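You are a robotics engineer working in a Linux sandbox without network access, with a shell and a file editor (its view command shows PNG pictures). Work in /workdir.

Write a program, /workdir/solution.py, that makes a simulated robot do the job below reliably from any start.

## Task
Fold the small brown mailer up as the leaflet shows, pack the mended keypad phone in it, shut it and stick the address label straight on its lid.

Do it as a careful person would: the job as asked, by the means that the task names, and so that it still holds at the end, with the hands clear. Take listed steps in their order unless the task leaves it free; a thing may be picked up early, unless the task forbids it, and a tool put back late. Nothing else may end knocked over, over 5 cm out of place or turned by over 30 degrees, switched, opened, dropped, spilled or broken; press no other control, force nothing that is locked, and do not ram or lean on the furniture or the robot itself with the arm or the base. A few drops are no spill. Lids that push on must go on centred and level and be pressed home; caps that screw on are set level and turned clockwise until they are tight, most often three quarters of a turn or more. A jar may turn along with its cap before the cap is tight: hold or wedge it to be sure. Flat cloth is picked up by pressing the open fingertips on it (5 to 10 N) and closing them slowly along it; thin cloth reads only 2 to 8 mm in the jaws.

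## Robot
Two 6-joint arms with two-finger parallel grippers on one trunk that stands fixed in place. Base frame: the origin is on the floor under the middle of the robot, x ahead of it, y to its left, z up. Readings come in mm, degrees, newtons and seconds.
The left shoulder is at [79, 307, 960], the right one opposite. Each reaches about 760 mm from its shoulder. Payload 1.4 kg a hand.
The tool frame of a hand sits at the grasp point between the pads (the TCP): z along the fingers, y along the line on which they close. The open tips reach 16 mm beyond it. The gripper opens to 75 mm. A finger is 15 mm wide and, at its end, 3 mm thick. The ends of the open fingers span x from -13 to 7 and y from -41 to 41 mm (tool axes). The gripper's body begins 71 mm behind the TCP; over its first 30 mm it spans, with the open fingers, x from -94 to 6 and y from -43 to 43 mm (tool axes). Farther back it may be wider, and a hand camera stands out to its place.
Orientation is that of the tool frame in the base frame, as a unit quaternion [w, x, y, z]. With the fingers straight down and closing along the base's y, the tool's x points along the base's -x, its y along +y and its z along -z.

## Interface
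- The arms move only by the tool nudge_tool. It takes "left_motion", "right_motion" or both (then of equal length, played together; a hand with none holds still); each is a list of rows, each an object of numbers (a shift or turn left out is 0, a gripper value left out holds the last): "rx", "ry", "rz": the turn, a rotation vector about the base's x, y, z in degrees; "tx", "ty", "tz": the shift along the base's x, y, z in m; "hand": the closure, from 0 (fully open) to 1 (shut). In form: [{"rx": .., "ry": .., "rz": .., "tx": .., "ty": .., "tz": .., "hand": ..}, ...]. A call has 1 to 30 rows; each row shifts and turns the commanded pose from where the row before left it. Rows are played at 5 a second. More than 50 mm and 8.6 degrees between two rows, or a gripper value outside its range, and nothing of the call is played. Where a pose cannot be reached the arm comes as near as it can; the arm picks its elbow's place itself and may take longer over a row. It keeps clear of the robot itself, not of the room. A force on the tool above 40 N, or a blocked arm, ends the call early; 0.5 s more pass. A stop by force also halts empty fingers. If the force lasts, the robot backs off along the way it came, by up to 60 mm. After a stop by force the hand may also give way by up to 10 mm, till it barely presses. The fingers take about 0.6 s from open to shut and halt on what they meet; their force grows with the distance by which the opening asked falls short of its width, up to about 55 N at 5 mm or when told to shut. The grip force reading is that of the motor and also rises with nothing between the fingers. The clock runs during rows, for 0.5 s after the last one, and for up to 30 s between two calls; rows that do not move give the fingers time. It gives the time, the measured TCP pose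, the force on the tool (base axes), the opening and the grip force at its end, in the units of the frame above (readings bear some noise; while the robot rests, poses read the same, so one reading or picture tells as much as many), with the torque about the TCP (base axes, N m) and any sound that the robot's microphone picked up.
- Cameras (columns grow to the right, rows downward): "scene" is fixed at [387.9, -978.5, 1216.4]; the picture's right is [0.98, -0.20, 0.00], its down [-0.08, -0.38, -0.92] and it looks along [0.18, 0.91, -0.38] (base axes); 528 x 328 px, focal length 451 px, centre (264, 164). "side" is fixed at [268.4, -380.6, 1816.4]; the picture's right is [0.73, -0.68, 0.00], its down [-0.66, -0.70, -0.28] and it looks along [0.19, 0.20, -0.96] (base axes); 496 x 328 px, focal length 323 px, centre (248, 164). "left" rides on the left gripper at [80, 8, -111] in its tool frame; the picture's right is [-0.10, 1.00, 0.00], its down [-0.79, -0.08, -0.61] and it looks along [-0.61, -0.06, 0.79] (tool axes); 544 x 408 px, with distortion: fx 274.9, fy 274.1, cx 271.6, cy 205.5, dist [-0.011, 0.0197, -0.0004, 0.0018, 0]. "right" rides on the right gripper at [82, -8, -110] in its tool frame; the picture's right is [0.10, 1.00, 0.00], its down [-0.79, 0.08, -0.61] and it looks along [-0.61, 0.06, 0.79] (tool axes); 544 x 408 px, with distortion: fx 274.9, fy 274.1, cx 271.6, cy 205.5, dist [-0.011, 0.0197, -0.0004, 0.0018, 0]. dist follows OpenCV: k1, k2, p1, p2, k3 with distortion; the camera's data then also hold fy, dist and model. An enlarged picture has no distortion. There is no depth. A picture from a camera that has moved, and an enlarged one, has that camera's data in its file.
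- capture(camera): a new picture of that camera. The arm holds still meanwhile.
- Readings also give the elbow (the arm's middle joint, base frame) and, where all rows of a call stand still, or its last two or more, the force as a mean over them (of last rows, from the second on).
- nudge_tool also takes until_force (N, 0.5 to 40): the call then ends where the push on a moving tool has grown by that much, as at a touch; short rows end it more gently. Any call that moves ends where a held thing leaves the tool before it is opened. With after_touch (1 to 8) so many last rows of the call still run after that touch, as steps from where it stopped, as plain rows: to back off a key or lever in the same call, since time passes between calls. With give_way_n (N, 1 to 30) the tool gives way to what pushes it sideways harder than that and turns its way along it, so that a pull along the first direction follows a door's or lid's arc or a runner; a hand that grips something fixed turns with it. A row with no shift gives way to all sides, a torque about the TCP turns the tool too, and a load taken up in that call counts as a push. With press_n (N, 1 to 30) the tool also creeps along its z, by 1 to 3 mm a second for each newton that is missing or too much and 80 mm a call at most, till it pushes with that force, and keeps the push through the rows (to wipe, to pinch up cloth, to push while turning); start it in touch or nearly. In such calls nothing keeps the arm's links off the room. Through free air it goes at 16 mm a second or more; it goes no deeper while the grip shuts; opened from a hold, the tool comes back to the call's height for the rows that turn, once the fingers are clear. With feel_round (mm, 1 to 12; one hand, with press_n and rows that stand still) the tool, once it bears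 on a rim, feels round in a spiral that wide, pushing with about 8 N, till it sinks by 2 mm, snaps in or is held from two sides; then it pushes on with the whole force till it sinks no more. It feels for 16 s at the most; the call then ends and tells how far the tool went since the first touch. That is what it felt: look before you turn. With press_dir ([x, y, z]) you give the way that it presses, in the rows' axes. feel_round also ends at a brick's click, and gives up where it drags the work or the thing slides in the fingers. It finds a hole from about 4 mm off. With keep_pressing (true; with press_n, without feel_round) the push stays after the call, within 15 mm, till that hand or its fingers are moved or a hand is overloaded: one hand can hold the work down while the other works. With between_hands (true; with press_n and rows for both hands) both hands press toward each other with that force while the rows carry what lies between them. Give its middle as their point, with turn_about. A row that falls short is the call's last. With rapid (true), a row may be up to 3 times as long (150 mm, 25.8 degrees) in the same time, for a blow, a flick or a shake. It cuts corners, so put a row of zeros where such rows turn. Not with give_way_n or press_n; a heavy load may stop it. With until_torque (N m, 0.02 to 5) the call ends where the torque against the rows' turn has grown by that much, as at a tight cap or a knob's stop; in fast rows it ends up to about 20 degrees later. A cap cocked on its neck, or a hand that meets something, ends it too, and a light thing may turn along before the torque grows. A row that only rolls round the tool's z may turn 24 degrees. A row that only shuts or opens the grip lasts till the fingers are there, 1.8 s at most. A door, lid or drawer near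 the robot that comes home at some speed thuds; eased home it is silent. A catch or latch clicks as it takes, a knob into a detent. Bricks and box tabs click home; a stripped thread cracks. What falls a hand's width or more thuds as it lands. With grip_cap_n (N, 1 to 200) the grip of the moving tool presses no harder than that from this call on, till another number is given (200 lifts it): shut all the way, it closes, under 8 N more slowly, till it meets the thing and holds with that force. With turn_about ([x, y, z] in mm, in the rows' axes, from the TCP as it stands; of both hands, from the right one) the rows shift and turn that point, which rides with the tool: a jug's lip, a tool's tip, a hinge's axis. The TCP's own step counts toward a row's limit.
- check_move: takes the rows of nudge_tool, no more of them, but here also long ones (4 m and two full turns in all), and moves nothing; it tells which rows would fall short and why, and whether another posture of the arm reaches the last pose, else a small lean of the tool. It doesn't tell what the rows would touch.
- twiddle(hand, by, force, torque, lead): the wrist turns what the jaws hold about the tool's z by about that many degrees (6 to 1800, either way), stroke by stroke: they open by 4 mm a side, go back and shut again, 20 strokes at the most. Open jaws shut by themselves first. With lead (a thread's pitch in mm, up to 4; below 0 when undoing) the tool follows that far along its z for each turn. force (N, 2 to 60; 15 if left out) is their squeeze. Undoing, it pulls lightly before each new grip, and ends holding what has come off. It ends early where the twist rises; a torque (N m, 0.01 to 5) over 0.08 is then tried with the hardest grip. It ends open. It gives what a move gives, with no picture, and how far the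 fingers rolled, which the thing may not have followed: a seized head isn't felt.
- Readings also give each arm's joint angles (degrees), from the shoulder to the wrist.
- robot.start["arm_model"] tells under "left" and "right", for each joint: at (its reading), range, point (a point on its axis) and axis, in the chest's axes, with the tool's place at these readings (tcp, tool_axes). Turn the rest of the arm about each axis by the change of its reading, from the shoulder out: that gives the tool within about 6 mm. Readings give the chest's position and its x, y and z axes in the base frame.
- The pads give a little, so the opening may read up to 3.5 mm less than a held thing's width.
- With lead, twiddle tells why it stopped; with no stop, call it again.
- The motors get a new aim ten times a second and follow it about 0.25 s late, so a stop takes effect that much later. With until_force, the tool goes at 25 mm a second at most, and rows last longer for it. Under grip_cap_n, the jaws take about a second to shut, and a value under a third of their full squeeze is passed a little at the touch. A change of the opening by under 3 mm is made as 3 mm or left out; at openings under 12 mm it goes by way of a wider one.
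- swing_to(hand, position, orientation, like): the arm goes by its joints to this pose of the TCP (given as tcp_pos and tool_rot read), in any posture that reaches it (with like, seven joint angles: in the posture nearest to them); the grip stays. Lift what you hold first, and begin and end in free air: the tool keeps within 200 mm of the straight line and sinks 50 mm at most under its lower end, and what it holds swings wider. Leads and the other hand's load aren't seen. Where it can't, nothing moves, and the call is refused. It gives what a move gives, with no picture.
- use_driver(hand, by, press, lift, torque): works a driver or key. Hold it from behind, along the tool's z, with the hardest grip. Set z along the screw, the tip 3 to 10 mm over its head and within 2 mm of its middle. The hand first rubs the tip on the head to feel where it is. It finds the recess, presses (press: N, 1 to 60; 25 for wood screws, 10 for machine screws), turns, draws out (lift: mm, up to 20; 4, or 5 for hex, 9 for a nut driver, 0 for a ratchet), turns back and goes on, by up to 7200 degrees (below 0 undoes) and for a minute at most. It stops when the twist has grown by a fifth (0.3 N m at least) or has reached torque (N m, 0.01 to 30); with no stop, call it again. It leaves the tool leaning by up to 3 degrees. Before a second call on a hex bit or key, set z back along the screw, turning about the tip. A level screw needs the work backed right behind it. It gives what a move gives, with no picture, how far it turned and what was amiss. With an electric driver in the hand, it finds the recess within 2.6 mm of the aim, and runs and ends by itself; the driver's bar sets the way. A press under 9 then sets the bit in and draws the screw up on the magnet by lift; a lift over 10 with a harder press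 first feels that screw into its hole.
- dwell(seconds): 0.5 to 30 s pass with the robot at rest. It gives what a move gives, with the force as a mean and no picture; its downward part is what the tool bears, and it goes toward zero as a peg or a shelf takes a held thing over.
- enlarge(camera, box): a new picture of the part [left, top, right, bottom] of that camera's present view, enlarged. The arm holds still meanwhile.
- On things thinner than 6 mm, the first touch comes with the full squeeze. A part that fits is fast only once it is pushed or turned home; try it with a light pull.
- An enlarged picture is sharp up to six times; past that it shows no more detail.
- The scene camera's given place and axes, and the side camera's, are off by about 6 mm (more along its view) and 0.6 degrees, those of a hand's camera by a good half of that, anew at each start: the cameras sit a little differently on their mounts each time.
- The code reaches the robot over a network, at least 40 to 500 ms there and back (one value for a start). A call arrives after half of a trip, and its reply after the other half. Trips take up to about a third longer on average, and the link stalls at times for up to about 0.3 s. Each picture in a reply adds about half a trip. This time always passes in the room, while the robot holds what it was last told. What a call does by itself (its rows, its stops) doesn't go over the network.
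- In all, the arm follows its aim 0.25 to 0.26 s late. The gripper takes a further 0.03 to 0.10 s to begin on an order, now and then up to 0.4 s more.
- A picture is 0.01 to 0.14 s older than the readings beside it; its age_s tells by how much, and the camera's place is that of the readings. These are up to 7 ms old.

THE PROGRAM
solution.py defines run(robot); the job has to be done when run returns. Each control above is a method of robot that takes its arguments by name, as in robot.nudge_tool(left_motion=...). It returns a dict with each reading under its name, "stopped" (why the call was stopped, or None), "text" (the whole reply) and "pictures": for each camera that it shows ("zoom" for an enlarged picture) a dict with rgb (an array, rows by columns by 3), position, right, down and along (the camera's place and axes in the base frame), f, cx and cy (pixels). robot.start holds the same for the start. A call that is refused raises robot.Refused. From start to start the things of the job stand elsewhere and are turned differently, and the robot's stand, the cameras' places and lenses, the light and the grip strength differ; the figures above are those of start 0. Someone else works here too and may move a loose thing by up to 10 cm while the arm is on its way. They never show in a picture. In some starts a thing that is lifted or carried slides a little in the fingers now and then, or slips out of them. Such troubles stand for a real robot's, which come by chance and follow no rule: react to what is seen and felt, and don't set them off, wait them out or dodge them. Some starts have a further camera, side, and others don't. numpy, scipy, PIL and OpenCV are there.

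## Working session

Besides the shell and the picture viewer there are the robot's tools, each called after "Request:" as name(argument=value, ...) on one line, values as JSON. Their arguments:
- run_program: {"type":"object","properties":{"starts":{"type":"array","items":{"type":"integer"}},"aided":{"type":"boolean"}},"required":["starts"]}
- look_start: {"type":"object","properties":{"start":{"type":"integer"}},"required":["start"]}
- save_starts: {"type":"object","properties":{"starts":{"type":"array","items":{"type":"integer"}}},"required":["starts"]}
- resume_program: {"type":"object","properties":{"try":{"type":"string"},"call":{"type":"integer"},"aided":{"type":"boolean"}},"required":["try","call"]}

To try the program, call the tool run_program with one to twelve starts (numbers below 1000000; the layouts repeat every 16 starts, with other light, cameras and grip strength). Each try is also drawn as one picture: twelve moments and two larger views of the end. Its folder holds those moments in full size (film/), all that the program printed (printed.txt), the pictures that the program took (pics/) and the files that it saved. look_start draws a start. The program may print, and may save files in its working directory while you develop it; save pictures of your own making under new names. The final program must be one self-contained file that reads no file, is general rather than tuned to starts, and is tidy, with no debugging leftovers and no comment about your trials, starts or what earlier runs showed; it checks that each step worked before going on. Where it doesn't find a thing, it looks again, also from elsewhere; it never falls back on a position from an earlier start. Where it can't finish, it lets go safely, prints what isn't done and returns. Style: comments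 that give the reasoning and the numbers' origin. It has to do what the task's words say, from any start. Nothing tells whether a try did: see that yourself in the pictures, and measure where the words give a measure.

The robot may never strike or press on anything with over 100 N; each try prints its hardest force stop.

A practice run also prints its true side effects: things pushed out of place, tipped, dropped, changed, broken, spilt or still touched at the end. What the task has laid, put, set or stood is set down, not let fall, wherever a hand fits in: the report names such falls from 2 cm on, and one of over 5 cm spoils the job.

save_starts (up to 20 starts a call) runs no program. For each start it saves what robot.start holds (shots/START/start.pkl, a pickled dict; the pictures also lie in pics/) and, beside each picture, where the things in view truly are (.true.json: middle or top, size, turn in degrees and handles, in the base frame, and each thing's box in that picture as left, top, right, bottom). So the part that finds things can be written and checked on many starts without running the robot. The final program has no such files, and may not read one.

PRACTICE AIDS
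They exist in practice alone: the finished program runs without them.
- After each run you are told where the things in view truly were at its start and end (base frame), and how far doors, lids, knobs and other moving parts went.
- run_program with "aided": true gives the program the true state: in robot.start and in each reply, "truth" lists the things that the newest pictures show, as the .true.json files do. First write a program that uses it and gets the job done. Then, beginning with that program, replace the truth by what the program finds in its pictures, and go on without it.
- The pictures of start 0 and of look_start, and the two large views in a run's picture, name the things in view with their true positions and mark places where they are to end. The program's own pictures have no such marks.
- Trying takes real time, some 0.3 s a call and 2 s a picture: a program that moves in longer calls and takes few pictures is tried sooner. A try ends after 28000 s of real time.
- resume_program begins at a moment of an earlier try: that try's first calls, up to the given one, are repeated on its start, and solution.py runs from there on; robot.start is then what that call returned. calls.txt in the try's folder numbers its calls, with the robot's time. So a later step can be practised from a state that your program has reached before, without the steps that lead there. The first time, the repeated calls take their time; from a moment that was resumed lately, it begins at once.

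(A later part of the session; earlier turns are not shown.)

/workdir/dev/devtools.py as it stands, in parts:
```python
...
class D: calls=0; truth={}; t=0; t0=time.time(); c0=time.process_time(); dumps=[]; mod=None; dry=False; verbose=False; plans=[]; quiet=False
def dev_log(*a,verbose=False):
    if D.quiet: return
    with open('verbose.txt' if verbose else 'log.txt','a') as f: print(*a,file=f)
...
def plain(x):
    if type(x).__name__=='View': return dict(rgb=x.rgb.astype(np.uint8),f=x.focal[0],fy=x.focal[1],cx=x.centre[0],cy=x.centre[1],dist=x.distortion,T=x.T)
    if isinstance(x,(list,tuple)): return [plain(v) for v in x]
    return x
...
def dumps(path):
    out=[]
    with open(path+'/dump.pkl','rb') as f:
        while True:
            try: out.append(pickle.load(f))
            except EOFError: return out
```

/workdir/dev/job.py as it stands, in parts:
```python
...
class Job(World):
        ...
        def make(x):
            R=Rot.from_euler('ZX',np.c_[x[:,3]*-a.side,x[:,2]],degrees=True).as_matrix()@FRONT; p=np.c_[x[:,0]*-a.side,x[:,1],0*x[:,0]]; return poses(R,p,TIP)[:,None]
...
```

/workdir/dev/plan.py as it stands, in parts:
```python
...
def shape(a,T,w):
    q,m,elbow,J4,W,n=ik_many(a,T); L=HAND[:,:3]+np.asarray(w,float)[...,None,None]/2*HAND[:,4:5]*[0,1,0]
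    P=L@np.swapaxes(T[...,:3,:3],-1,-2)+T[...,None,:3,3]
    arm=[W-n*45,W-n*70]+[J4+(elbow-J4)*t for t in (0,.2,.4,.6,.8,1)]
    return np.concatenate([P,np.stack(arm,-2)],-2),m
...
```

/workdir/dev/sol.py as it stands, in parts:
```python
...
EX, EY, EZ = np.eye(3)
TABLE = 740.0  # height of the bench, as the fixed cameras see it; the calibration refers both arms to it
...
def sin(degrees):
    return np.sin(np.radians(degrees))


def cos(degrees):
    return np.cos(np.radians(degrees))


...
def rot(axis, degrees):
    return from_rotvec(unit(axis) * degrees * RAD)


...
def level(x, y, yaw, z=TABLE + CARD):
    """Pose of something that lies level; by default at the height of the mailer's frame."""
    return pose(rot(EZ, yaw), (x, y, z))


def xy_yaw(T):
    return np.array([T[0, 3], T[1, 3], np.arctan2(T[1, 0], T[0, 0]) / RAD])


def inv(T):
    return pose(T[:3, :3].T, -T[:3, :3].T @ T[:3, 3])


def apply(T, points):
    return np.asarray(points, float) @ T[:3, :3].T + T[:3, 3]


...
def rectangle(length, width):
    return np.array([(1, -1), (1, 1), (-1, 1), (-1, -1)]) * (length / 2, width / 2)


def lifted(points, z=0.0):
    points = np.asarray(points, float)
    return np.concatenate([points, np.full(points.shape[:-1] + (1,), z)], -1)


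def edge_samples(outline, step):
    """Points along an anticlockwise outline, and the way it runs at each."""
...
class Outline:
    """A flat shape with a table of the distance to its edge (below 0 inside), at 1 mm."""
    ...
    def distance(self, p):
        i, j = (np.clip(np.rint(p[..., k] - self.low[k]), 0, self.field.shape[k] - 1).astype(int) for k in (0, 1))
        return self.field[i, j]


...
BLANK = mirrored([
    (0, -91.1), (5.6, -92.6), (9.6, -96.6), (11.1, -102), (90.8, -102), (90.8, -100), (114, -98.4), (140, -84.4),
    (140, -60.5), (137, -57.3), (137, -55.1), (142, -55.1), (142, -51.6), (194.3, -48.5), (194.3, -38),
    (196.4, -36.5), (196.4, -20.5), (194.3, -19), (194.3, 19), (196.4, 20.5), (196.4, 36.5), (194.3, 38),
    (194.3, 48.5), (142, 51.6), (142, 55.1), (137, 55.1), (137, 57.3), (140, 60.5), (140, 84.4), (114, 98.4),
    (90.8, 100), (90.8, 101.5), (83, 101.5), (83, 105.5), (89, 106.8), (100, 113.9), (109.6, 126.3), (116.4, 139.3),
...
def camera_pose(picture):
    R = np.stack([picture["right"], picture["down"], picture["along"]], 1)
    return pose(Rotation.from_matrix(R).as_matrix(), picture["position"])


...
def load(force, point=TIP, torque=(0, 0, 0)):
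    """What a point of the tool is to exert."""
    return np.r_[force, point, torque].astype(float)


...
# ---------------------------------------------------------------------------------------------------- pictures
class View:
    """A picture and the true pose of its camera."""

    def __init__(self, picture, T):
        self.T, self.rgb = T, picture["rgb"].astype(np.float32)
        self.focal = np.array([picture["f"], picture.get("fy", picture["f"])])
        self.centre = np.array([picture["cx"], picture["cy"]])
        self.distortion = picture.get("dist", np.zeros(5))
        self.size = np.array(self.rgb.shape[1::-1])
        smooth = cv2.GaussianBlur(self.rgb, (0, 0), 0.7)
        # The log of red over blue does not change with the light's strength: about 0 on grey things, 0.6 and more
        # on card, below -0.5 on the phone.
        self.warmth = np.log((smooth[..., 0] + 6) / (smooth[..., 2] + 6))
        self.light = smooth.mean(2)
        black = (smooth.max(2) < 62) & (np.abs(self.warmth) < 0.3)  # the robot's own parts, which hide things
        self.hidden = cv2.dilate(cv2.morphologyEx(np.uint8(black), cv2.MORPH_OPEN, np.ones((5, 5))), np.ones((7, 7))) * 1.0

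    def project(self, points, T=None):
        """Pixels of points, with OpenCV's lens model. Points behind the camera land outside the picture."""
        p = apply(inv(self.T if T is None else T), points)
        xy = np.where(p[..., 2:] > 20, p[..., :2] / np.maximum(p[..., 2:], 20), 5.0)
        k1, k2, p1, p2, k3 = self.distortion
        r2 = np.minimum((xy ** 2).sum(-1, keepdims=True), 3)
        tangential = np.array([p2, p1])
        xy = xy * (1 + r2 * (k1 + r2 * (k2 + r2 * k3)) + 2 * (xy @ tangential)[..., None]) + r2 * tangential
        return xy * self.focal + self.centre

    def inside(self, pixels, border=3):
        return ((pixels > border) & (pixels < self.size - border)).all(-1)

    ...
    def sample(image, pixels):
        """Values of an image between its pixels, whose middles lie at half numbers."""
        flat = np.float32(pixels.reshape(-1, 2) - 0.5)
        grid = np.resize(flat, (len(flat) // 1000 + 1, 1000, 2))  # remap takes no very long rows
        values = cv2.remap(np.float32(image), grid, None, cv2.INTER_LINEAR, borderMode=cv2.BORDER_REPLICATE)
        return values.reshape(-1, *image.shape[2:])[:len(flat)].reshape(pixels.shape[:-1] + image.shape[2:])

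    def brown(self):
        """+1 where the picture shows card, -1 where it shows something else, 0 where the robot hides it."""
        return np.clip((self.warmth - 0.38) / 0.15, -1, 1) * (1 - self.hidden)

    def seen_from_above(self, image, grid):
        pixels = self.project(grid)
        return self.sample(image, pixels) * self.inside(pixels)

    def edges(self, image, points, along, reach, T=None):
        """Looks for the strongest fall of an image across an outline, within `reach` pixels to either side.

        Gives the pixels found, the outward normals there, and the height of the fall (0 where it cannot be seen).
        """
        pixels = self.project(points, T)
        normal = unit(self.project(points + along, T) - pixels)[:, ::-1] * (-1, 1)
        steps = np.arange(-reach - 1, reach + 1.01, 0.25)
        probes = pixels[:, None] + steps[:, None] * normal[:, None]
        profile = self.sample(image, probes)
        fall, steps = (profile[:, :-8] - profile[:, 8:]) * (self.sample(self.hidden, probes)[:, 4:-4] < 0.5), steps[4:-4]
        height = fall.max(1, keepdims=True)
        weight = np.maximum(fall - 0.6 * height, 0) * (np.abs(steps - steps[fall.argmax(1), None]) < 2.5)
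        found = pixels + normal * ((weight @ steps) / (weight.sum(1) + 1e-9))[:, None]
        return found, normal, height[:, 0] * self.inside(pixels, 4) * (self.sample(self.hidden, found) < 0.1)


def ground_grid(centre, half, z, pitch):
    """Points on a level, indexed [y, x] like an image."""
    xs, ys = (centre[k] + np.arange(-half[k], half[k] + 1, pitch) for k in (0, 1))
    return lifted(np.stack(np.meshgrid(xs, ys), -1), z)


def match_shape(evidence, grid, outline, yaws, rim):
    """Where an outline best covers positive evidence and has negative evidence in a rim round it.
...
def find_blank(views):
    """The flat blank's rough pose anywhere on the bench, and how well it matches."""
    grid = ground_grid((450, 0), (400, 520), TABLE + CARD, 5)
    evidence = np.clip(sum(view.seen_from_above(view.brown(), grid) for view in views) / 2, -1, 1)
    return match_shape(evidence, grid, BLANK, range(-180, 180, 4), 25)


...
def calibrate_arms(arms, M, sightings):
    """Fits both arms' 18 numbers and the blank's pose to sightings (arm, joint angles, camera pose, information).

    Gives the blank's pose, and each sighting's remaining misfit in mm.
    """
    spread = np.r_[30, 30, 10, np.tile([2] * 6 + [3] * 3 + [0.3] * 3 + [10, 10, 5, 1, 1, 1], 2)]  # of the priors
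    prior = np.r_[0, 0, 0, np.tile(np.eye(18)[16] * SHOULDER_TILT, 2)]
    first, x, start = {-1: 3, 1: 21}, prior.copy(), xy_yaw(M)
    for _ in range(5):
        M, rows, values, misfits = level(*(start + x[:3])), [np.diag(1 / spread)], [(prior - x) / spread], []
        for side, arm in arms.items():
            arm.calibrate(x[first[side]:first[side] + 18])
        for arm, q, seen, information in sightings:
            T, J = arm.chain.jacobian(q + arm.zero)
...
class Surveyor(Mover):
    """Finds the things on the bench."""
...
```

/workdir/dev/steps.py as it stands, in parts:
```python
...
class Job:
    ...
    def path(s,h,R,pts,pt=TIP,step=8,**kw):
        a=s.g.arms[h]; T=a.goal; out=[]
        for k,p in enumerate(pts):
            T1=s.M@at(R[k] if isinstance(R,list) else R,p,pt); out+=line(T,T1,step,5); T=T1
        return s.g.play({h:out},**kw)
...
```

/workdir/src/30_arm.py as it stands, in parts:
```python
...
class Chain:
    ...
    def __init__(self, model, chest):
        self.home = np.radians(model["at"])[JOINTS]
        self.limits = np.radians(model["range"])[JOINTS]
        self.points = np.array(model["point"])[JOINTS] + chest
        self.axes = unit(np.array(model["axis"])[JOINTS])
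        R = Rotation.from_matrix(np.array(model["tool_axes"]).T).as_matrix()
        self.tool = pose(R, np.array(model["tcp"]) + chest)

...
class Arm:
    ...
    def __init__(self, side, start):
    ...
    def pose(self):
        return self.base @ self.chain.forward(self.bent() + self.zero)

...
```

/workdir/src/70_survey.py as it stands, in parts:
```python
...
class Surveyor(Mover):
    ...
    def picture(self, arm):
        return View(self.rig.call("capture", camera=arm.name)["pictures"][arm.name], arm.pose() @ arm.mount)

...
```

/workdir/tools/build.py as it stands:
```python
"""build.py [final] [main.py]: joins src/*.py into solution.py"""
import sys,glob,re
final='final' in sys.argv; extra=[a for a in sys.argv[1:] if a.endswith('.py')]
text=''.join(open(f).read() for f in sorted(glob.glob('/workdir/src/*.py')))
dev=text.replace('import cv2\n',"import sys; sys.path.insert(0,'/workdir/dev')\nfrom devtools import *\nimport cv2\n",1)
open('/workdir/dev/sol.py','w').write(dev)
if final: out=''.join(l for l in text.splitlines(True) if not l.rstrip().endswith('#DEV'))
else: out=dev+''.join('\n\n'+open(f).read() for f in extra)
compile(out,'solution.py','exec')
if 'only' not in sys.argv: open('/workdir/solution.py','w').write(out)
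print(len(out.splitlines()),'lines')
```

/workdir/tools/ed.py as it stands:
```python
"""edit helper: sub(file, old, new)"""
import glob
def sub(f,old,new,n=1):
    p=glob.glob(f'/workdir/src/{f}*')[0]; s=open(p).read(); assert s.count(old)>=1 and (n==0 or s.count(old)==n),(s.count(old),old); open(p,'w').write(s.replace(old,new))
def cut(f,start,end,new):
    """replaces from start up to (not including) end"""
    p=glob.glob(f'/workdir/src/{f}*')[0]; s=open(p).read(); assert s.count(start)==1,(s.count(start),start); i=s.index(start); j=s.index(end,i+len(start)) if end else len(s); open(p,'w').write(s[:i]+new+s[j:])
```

View /workdir/view/a.png

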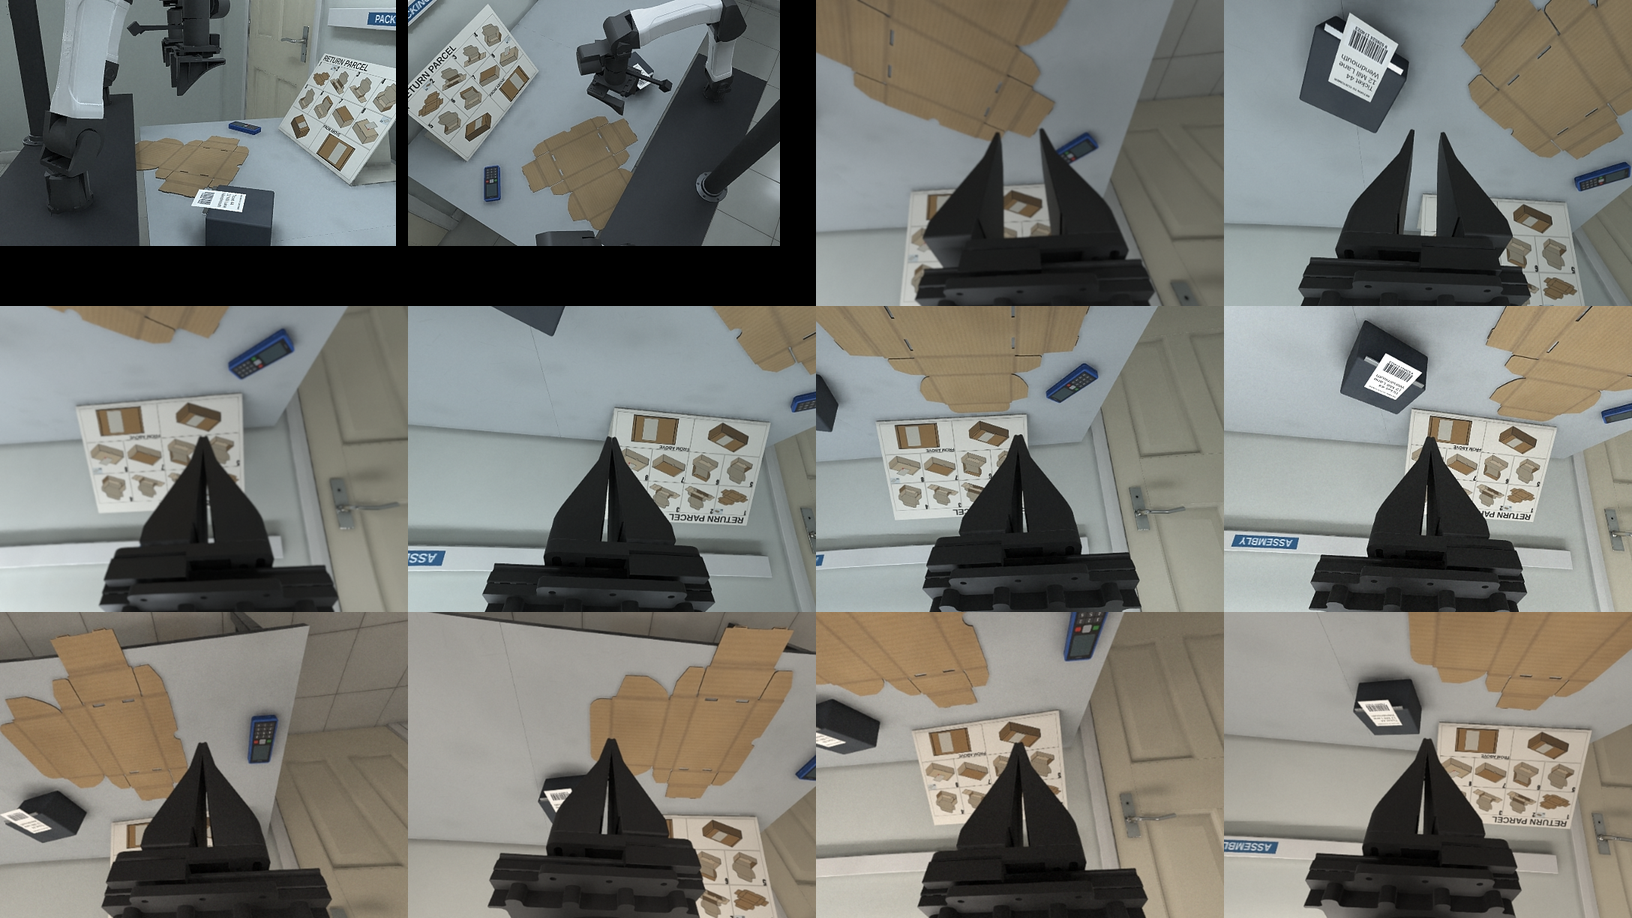

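```bash
cd /workdir; cat > dev/data.py <<'EOF'
import sys; sys.path.insert(0,'/workdir/dev')
from sol import *
import types,glob,json,os
D.quiet=True
def mk(d): return View(d,d['T'])
def start(S): return pickle.load(open(f'/workdir/shots/{S%16}/start.pkl','rb'))
def things(S):
    return {t['name']:t for f in glob.glob(f'/workdir/shots/{S%16}/pics/*.true.json') for t in json.load(open(f))['things']}
def tpose(t): return level(*t['centre'][:2],t['yaw'])
RUNS={S:[d for d in sorted(glob.glob(f'/workdir/runs/06[89]_start{S}')) if os.path.exists(d+'/ck_44.pkl')] for S in range(16)}
RUNS={S:v[-1] for S,v in RUNS.items() if v}
EOF
cat > /tmp/t3.py <<'EOF'
import sys; sys.path.insert(0,'/workdir/dev')
from data import *
O=Outline(BLANK); G=ground_grid((0,70),(230,210),0,6).reshape(-1,3); d=O.distance(G)
for S,run in RUNS.items():
    st=start(S); j=Surveyor(types.SimpleNamespace(start=st)); M=tpose(things(S)['small brown mailer']); out={-1:[],1:[]}; sights=[]
    for tag,n,a,tr in dumps(run):
        if tag=='cal' and a[3]:
            v=mk(a[0]); uv=v.project(G,a[3][0]); ok=v.inside(uv)&(v.sample(v.hidden,uv)<.1); w=v.sample(v.warmth,uv); l=v.sample(v.light,uv)
            out[a[1]].append([np.median(w[ok&(d<-8)]),np.median(w[ok&(d>8)&(d<30)]),np.median(l[ok&(d>8)&(d<30)])/100,np.percentile(v.warmth[(v.hidden==0)&(v.light>90)],10)])
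            sights.append((j.arms[a[1]],a[2],*a[3]))
    np.set_printoptions(precision=2)
    print(S,*['%s±%s'%(np.mean(o,0),np.std(o,0)[[0,2,3]]) for o in out.values()],end=' ')
    v=View(st['pictures']['scene'],camera_pose(st['pictures']['scene'])); uv=v.project(apply(M,G)); ok=v.inside(uv)&(v.sample(v.hidden,uv)<.1); w=v.sample(v.warmth,uv); print('scene %.2f %.2f'%(np.median(w[ok&(d<-18)]),np.median(w[ok&(d>18)])))
EOF
cd /tmp/dry; python3 /tmp/t3.py
```

```text
0 [ 0.43 -0.03  1.43 -0.03]±[0.   0.05 0.  ] [ 0.42 -0.04  1.58 -0.04]±[0.   0.08 0.  ] scene 0.43 -0.02
1 [ 0.38 -0.07  1.5  -0.08]±[0.   0.08 0.  ] [ 0.38 -0.07  1.62 -0.08]±[0.   0.07 0.  ] scene 0.39 -0.06
2 [ 0.41 -0.03  1.79 -0.04]±[0.   0.08 0.  ] [ 0.41 -0.04  1.68 -0.04]±[0.   0.06 0.  ] scene 0.34 -0.11
3 [0.53 0.07 1.56 0.07]±[0.   0.09 0.  ] [0.57 0.11 1.41 0.1 ]±[0.   0.02 0.  ] scene 0.46 -0.00
4 [ 0.36 -0.09  1.64 -0.1 ]±[0.   0.04 0.  ] [ 0.39 -0.05  1.66 -0.06]±[0.   0.07 0.  ] scene 0.36 -0.08
5 [0.47 0.01 1.5  0.01]±[0.   0.06 0.  ] [0.48 0.02 1.5  0.02]±[0.   0.04 0.  ] scene 0.47 0.02
6 [ 0.42 -0.03  1.6  -0.04]±[0.   0.05 0.  ] [ 0.42 -0.03  1.52 -0.04]±[0.   0.04 0.  ] scene 0.45 -0.00
8 [0.46 0.   1.65 0.  ]±[0.   0.08 0.  ] [ 0.43 -0.02  1.64 -0.02]±[0.   0.08 0.  ] scene 0.43 -0.02
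9 [0.49 0.04 1.78 0.03]±[0.01 0.1  0.  ] [0.55 0.1  1.55 0.1 ]±[0.   0.07 0.01] scene 0.53 0.09
11 [0.48 0.03 1.66 0.03]±[0.   0.07 0.  ] [0.49 0.04 1.87 0.03]±[0.   0.11 0.  ] scene 0.51 0.06
12 [0.51 0.05 1.6  0.05]±[0.   0.07 0.  ] [0.51 0.05 1.58 0.05]±[0.  0.1 0. ] scene 0.52 0.06
13 [0.48 0.02 1.51 0.02]±[0.   0.09 0.  ] [ 0.44 -0.02  1.59 -0.02]±[0.  0.1 0. ] scene 0.43 -0.02
15 [ 0.4  -0.06  1.44 -0.06]±[0.   0.07 0.  ] [ 0.35 -0.09  1.86 -0.1 ]±[0.   0.07 0.  ] scene 0.40 -0.05
```

```bash
cd /workdir; cat > /tmp/e.py <<'EOF'
import sys; sys.path.insert(0,'/workdir/tools')
from ed import *
cut('50','    def __init__(self, picture, T):','    def project','''    def __init__(self, picture, T, white=None):
        self.T, self.white = T, white_point(picture["rgb"]) if white is None else white
        self.rgb = np.float32(picture["rgb"] / self.white)
        self.focal = np.array([picture["f"], picture.get("fy", picture["f"])])
        self.centre = np.array([picture["cx"], picture["cy"]])
        self.distortion = picture.get("dist", np.zeros(5))
        self.size = np.array(self.rgb.shape[1::-1])
        smooth = cv2.GaussianBlur(self.rgb, (0, 0), 0.7)
        self.warmth, self.light = warmth(smooth), smooth.mean(2)
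        black = np.uint8((smooth.max(2) < 62) & (np.abs(self.warmth) < 0.2))  # the robot's parts, which hide things
        self.hidden = np.float32(cv2.dilate(cv2.morphologyEx(black, cv2.MORPH_OPEN, np.ones((5, 5))), np.ones((7, 7))))

''')
sub('50','class View:\n','''def warmth(rgb):
    """The log of red over blue, which shade does not change: 0 on the bench, 0.46 on card, far below 0 on the phone."""
    return np.log((rgb[..., 0] + 6) / (rgb[..., 2] + 6))


def white_point(rgb):
    """A camera's colour cast. The grey bench is the coolest of the large bright things in a picture."""
    smooth = cv2.GaussianBlur(np.float32(rgb), (0, 0), 2)
    bright = smooth[smooth.mean(2) >= min(90, np.percentile(smooth.mean(2), 80))]
    grey = bright[np.abs(warmth(bright) - np.percentile(warmth(bright), 12)) < 0.02].mean(0)
    return grey / grey.mean()


class View:
''')
sub('50','np.clip((self.warmth - 0.38) / 0.15, -1, 1)','np.clip((self.warmth - 0.26) / 0.12, -1, 1)')
EOF
python3 /tmp/e.py; sed -i 's/rgb=x.rgb.astype(np.uint8)/rgb=np.rint(x.rgb*x.white).astype(np.uint8)/' dev/devtools.py; python3 tools/build.py only; cat >> dev/data.py <<'EOF'
def survey_views(S):
    ds=dumps(RUNS[S]); M=ds[-1][2][1]
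    return [mk(dict(a[0],T=M@a[3][0])) for tag,n,a,tr in ds if tag=='cal' and a[3]],[mk(d) for d in ds[-1][2][0]],M
def save(ims,cols,out='/workdir/view/a.png',scale=1):
    h=max(i.shape[0] for i in ims); w=max(i.shape[1] for i in ims); W=np.zeros((h*((len(ims)+cols-1)//cols),w*cols,3),np.uint8)
    for k,i in enumerate(ims): W[k//cols*h:k//cols*h+i.shape[0],k%cols*w:k%cols*w+i.shape[1]]=np.clip(i if i.ndim==3 else i[...,None],0,255)
    cv2.imwrite(out,cv2.resize(W,None,fx=scale,fy=scale,interpolation=cv2.INTER_AREA)[...,::-1])
EOF
cat > /tmp/t4.py <<'EOF'
import sys; sys.path.insert(0,'/workdir/dev')
from data import *
import warnings; warnings.simplefilter('ignore')
ims=[]
for S in (2,4,5,6,9,11,12,13):
    c,o,M=survey_views(S); g=ground_grid((500,0),(400,550),TABLE,2); L=[]
    for v in c+o:
        uv=v.project(g); im=v.sample(v.rgb,uv); im[~v.inside(uv)|(v.sample(v.hidden,uv)>.1)]=np.nan; L.append(im)
    ims.append(np.nan_to_num(np.nanmedian(L,0))[::-1])
save(ims,4)
ds=dumps('/workdir/runs/069_start7'); vs=[mk(d) for d in ds[0][2][0]+ds[0][2][1]]; M,sc=find_blank(vs); print(xy_yaw(M),sc)
EOF
cd /tmp/dry; python3 /tmp/t4.py
```

```text
964 lines
[355.7  49.1  56. ] 0.7238324880599976
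```

View /workdir/view/a.png

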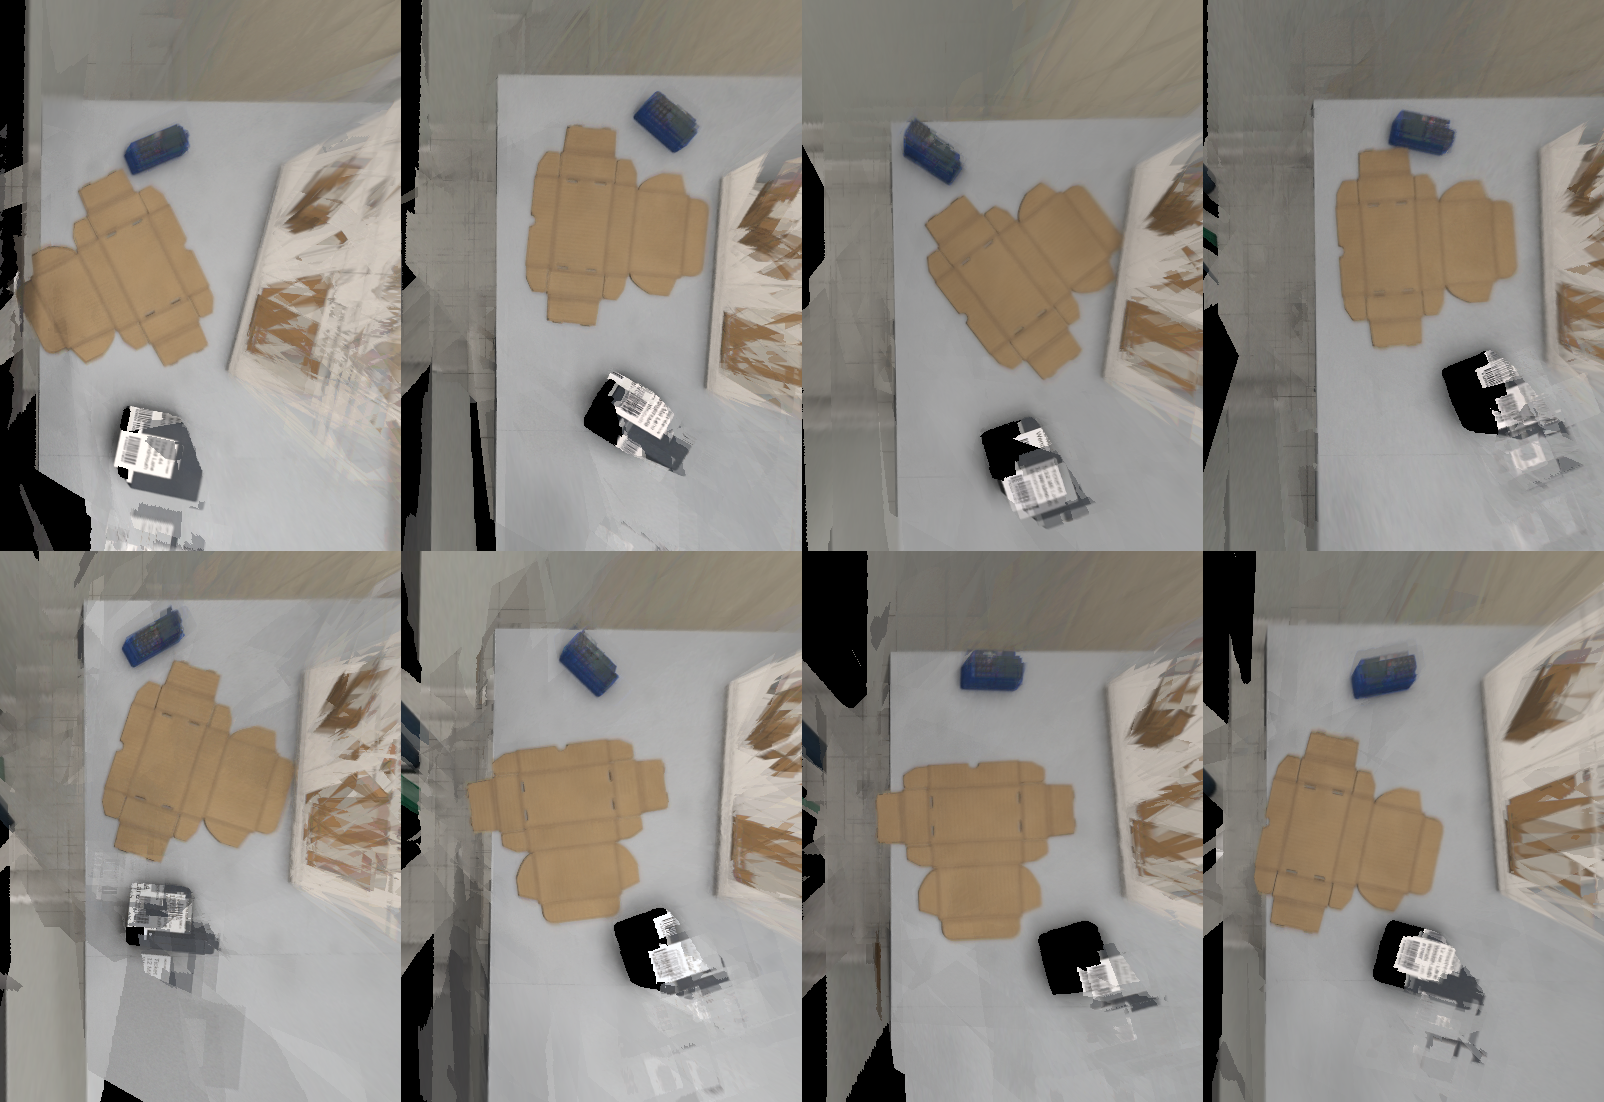

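```bash
cd /workdir; cat > src/55_things.py <<'EOF'


# ---------------------------------------------------------------------------------------------------- other things
# Sizes as measured in calibrated pictures; the leaflet is an A3 board that leans back on a stand.
PHONE = np.array([112, 48, 17.0])
FEEDER = np.array([120, 118, 75.0])
LABEL = np.array([60, 90.0])
LABEL_OUT = 38  # the label's middle lies this far in front of the feeder's
LEAFLET = np.array([420, 297.0])
LEAFLET_SLOPE = 60


def mosaic(views, image, grid):
    """The median of what the views show at the points of a grid; only what truly lies there is sharp in it."""
    layers = []
    for view in views:
        pixels = view.project(grid)
        layers.append(np.where(view.inside(pixels) & (view.sample(view.hidden, pixels) < 0.1),
                               view.sample(image(view), pixels), np.nan))
    layers, count = np.sort(layers, 0), np.isfinite(layers).sum(0)
    return np.take_along_axis(layers, np.maximum(count - 1, 0)[None] // 2, 0)[0]


def find_bench(views, M):
    """The bench's near edge (x) and left edge (y), and the pose of the leaflet's foot (None if it is not seen).

    The bench is square to the robot. It is the coolest grey in sight; floor, walls and paper are all warmer.
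    """
    grid = ground_grid((550, 50), (400, 550), TABLE, 4)
    warm = cv2.medianBlur(np.float32(np.nan_to_num(mosaic(views, lambda view: view.warmth, grid), nan=-1)), 3)
    known = (warm > -0.1) & (Outline(BLANK).distance(apply(inv(M), grid)) > 6)
    bench = np.clip((0.03 - warm) / 0.02, -1, 1) * known
    xs, ys = grid[0, :, 0], grid[:, 0, 1]
    # The corner that has the most bench beyond it and to its right.
    covered = np.cumsum(np.cumsum(bench[:, xs < 620][:, ::-1], 1)[:, ::-1], 0)
    j, i = np.unravel_index(covered.argmax(), covered.shape)
    near, left = xs[i], ys[j]
    paper = -bench * ((grid[..., 0] > near + 250) & (grid[..., 1] < left))
    foot, score = match_shape(paper, grid, rectangle(LEAFLET[0], 40) + (0, 20), range(-120, -59, 2), 24)
    return near, left, foot if score > 0.3 else None


def leaflet_face(foot):
    return foot @ pose(rot(EX, LEAFLET_SLOPE))
EOF
python3 tools/build.py only; cat > /tmp/t4.py <<'EOF'
import sys; sys.path.insert(0,'/workdir/dev')
from data import *
ims=[]
for S in RUNS:
    if S in (0,1): continue
    c,o,M=survey_views(S); t=time.time(); near,left,foot=find_bench(c+o,M); print(S,near,left,foot is not None and xy_yaw(foot),round(time.time()-t,1))
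    g=apply(leaflet_face(foot),ground_grid((0,150),(230,170),0,1.5))[::-1]
    for v in o[2:]: ims.append(v.sample(v.rgb,v.project(g)))
save(ims,6,scale=.9)
EOF
cd /tmp/dry; python3 /tmp/t4.py
```

```text
1008 lines
2 182.0 344.0 [ 602.6    4.8 -104. ] 0.2
3 174.0 248.0 [634.2 -89.2 -98. ] 0.1
4 290.0 396.0 [722.  -22.6 -94. ] 0.2
5 286.0 308.0 [726.2  -1.2 -98. ] 0.2
6 326.0 352.0 [774.   47.3 -88. ] 0.1
8 330.0 404.0 [810.    6.6 -86. ] 0.2
9 270.0 448.0 [686.   93.4 -94. ] 0.1
11 282.0 392.0 [734.   64.7 -92. ] 0.2
12 278.0 348.0 [718.1  61.9 -84. ] 0.1
13 226.0 400.0 [670.   82.6 -86. ] 0.2
15 278.0 392.0 [ 742.3  -48.5 -100. ] 0.1
```

View /workdir/view/a.png

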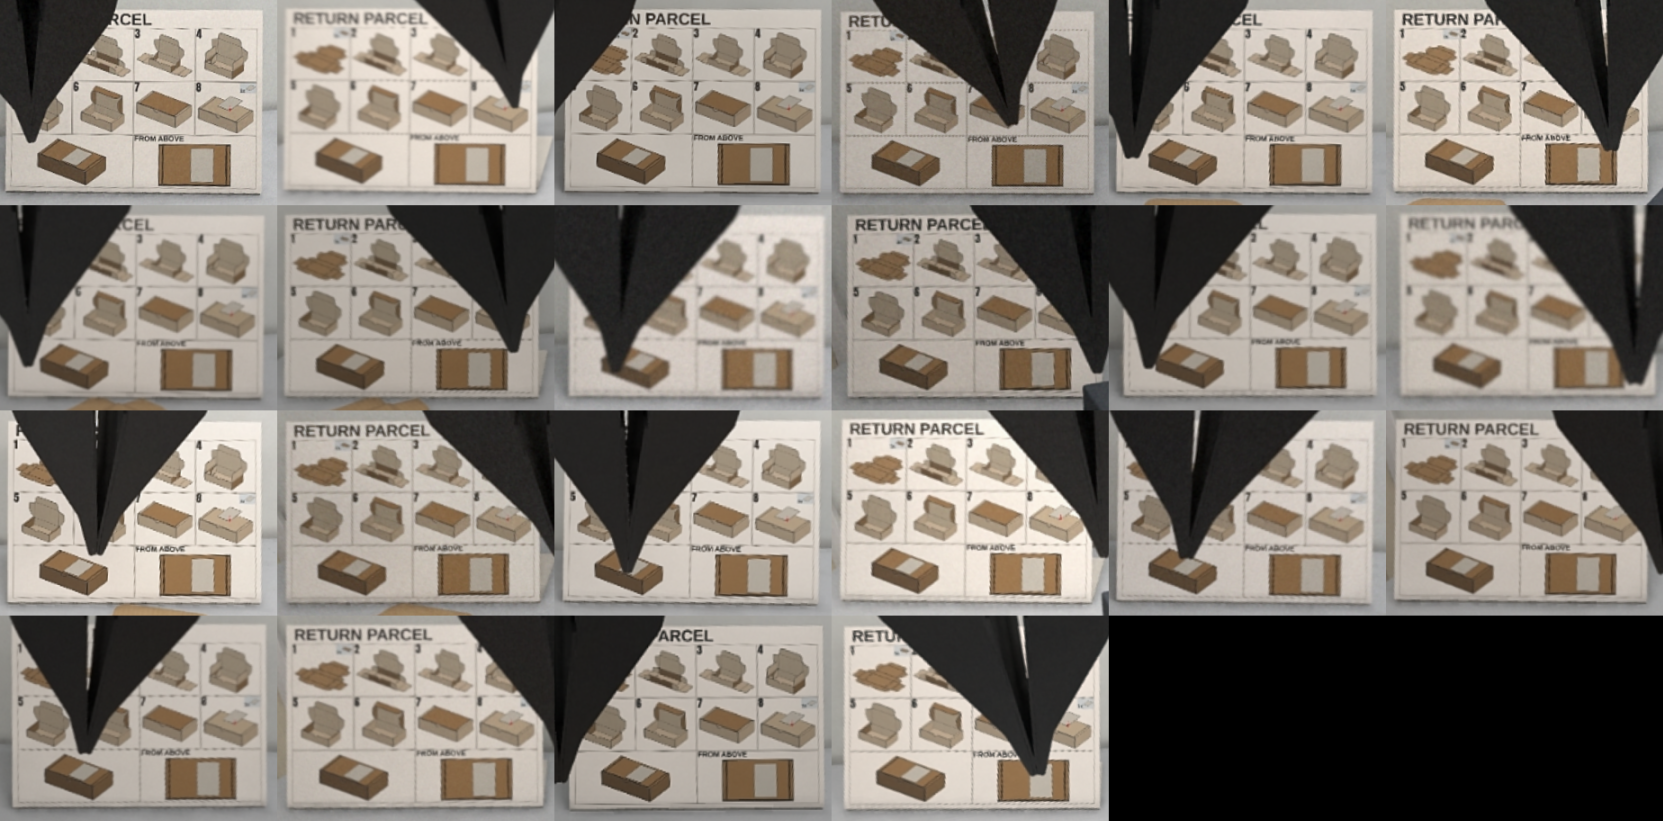

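```bash
cd /workdir; cat > /tmp/e.py <<'EOF'
import sys; sys.path.insert(0,'/workdir/tools')
from ed import *
cut('55','def leaflet_face',None,'''def blue_patches(view):
    """The outlines of blue things. The phone is blue all round its dark face, so their hulls show all of it."""
    blue = np.uint8((view.warmth < -0.35) & (view.rgb[..., 2] > 30))
    contours = cv2.findContours(cv2.morphologyEx(blue, cv2.MORPH_CLOSE, np.ones((9, 9))), cv2.RETR_EXTERNAL,
                                cv2.CHAIN_APPROX_SIMPLE)[0]
    return [hull for hull in map(cv2.convexHull, contours) if cv2.contourArea(hull) > 80]


def find_phone(views, floor=TABLE):
    """The pose of the middle of the phone's underside, or None. Fits a box with round corners to its silhouettes."""
    grid, patches, evidence = ground_grid((470, 0), (330, 520), floor + PHONE[2], 4), [], 0
    for view in views:
        patches.append(blue_patches(view))
        filled = cv2.drawContours(np.zeros_like(view.light), patches[-1], -1, 1.0, cv2.FILLED)
        evidence = evidence + view.seen_from_above(filled - (1 - filled) * (1 - view.hidden), grid)
    rough, score = match_shape(np.clip(evidence, -1, 1), grid, rectangle(*PHONE[:2]), range(-90, 90, 6), 16)
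    if score < 0.4:
        return None
    corners = np.vstack([rectangle(*(PHONE[:2] - cut)) for cut in ((0, 12), (3.5, 3.5), (12, 0))])
    corners = np.vstack([lifted(corners, 2), lifted(corners, PHONE[2] - 1)])
    directions, extents = np.array([(cos(a), sin(a)) for a in range(0, 360, 15)]), []
    for view, hulls in zip(views, patches):
        middle = view.project(rough[:3, 3]).tolist()
        for hull in (h[:, 0] + 0.5 for h in hulls if cv2.pointPolygonTest(h, middle, False) > 0):
            farthest = hull[(hull @ directions.T).argmax(0)]
            free = view.inside(farthest) & (view.sample(view.hidden, farthest + 4 * directions) < 0.1)
            extents.append((view, directions[free], (farthest * directions).sum(1)[free]))
    if sum(len(extent) for _, _, extent in extents) < 12:
        return None

    def misfit(x):  # x[3] lets the blur of the pictures widen all silhouettes alike
        points = apply(level(*x[:3], floor), corners)
        return np.concatenate([(view.project(points) @ ways.T).max(0) + x[3] - extent for view, ways, extent in extents])

    return level(*least_squares(misfit, [*xy_yaw(rough), 0], loss="cauchy", f_scale=0.7).x[:3], floor)


def whiteness(view):
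    """+1 on the label, with its print closed over, and -1 elsewhere. It is a third brighter than the bench."""
    bench = np.median(view.light[(np.abs(view.warmth) < 0.03) & (view.light > 90)])
    white = np.clip((view.light / min(bench, 185) - 1.17) / 0.08, -1, 1)
    return cv2.morphologyEx(np.float32(np.where(np.abs(view.warmth) < 0.08, white, -1)), cv2.MORPH_CLOSE, np.ones((9, 9)))


def fit_label(views, make, x, spread):
    """Moves the label's outline make(x) onto its edges in the pictures; `spread` is how well x is known already.

    Gives x and the share of the outline that was found where the fit has it.
    """
    (points, along), start = edge_samples(rectangle(*LABEL), 3), np.array(x, float)
    for reach in (10, 6, 4, 3):
        L, edges = make(x), []
        for view in views:
            found, normal, height = view.edges(view.light, apply(L, points), along @ L[:3, :3].T, reach, past_dark=True)
            edges.append((view, points[height > 12], found[height > 12], normal[height > 12]))

        def misfit(x):
            return np.concatenate([((view.project(apply(make(x), p)) - found) * normal).sum(1)
                                   for view, p, found, normal in edges] + [(x - start) / spread * 0.5])

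        fit = least_squares(misfit, x, loss="cauchy", f_scale=reach / 6)
        x = fit.x
    return x, (np.abs(fit.fun[:-len(x)]) < 1.5).sum() / len(points) / len(views)


def find_label(views):
    """The pose of the label on its feeder, or None. Its free end (-Y) points roughly at the robot."""
    grid = ground_grid((470, 0), (330, 560), TABLE + FEEDER[2], 3)
    evidence = sum(view.seen_from_above(np.where(view.hidden > 0, 0, whiteness(view)), grid) for view in views)
    # The feeder hides its own footprint from every camera.
    bare = sum(view.seen_from_above(np.float32((np.abs(view.warmth) < 0.04) & (view.light > 110) & (whiteness(view) < 0)),
                                    grid - (-LABEL_OUT, 0, FEEDER[2])) for view in views)
    rough, score = match_shape(np.clip(evidence, -1, 1) - (bare > 1.5), grid, rectangle(*LABEL), range(-150, -29, 4), 12)
    views = [view for view in views if view.inside(view.project(apply(rough, lifted(rectangle(*LABEL))))).all()
             and view.sample(whiteness(view), view.project(apply(rough, lifted(rectangle(40, 70))))).min() > -0.5]
    if score < 0.25 or not views:
        return None
    x, share = fit_label(views, lambda x: level(*x), [*xy_yaw(rough), rough[2, 3]], np.array([20, 20, 10, 1]))
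    dev_log("  label", x, round(score, 2), round(share, 2), len(views), verbose=True)  #DEV
    return level(*x) if share > 0.35 else None
''')
sub('55','''LEAFLET = np.array([420, 297.0])
LEAFLET_SLOPE = 60
''','''LEAFLET = np.array([420, 297.0])
LEAFLET_SLOPE = 60
''')
sub('50','def edges(self, image, points, along, reach, T=None):','def edges(self, image, points, along, reach, T=None, past_dark=False):')
sub('50','''        profile = self.sample(image, probes)
        fall, steps = (profile[:, :-8] - profile[:, 8:]) * (self.sample(self.hidden, probes)[:, 4:-4] < 0.5), steps[4:-4]''','''        profile, hidden = self.sample(image, probes), self.hidden * (not past_dark)
        fall, steps = (profile[:, :-8] - profile[:, 8:]) * (self.sample(hidden, probes)[:, 4:-4] < 0.5), steps[4:-4]''')
sub('50','(self.sample(self.hidden, found) < 0.1)','(self.sample(hidden, found) < 0.1)')
sub('50','[0.3] * 3 + [10, 10, 5, 1, 1, 1]','[0.3] * 3 + [SH, SH, 5, 1, 1, 1]')
EOF
python3 /tmp/e.py; python3 tools/build.py only; cat > /tmp/t4.py <<'EOF'
import sys; sys.path.insert(0,'/workdir/dev')
from data import *
import sol
for S in RUNS:
    if S in (0,1): continue
    c,o,M=survey_views(S); th=things(S); G=M@inv(tpose(th['small brown mailer'])); t=time.time(); P=find_phone(o); t1=time.time(); L=find_label(o)
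    e=lambda T,n,m:None if T is None else (xy_yaw(T)-xy_yaw(G@tpose(th[n]))+m/2)%m-m/2
    print(S,'phone',e(P,'mended keypad phone',180),'label',e(L,'address label',360),L is not None and round(L[2,3],1),'%.1f %.1f'%(t1-t,time.time()-t1),end=' ')
    j=Surveyor(types.SimpleNamespace(start=start(S))); sights=[(j.arms[a[1]],a[2],*a[3]) for tag,n,a,tr in dumps(RUNS[S]) if tag=='cal' and a[3]]
    for sol.SH in (10,3,1.5):
        M1,mis=calibrate_arms(j.arms,M,sights); print(xy_yaw(M1)-xy_yaw(tpose(th['small brown mailer'])),round(mis.mean(),2),end=' ')
    print()
EOF
cd /tmp/dry; python3 /tmp/t4.py
```

```text
1086 lines
2 phone [1.3 0.4 0.3] label [-0.2  0.9 -0.3] 821.1 0.0 0.1 [-0.3 -2.8 -1. ] 0.82 [-0.2 -4.7 -1.3] 0.82 [-0.2 -5.  -1.4] 0.83 
3 phone [ 0.4 -0.8  0. ] label [-1.1  2.1 -0.2] 816.5 0.0 0.1 [-7.3 -0.4  0.2] 1.27 [-6.4  2.1  0.7] 1.27 [-6.3  2.4  0.8] 1.27 
4 phone [ 1.7 -1.3  0.8] label None False 0.0 0.1 [11.6 -0.1 -0.1] 0.74 [12.  -1.9 -0.3] 0.75 [12.  -2.4 -0.4] 0.78 
5 phone [ 1.3  1.3 -0.7] label [-6.9  1.2 -1. ] 819.4 0.0 0.1 [ 4.5 11.4  1.5] 0.61 [ 4.8 18.   2.3] 0.62 [ 4.8 19.   2.4] 0.62 
6 phone [-3.3  2.5  0.3] label [0.3 0.6 0.1] 817.2 0.1 0.1 [-7.2  2.7  0.2] 0.5 [-7.8  6.6  0.8] 0.5 [-7.9  7.1  0.8] 0.51 
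8 phone [ 0.6 -1.1 -1.2] label None False 0.0 0.1 [-0.5 10.6  1.4] 0.64 [-1.8 15.5  2. ] 0.64 [-2.  16.3  2.1] 0.63 
9 phone [-0.1  0.8 -0.2] label [-0.7 -2.7 -0.3] 818.5 0.0 0.1 [-13.5   2.7   0.2] 0.94 [-13.9   3.4   0.3] 0.95 [-13.9   3.5   0.3] 0.98 
11 phone [ 0.6 -1.1  0.1] label [-8.3  1.2 -0.6] 822.3 0.0 0.1 [ 2.  -6.8 -1.2] 0.95 [  2.7 -11.7  -1.9] 0.95 [  2.8 -12.4  -2. ] 0.94 
12 phone [-2.7 -0.  -0.2] label [-8.   3.1  0.6] 821.1 0.0 0.1 [-4.5 -1.1 -0.4] 0.74 [-4.6 -0.4 -0.3] 0.74 [-4.6 -0.3 -0.2] 0.74 
13 phone [ 1.9 -0.8 -0.2] label None False 0.0 0.1 [-5.8  2.8 -0.1] 0.52 [-6.   0.4 -0.6] 0.53 [-6.   0.1 -0.7] 0.53 
15 phone [ 3.  -0.9 -0.7] label None False 0.0 0.1 [ 0.3 -3.5  0. ] 0.77 [ 0.3 -3.6  0. ] 0.77 [ 0.2 -3.7  0. ] 0.78 
```

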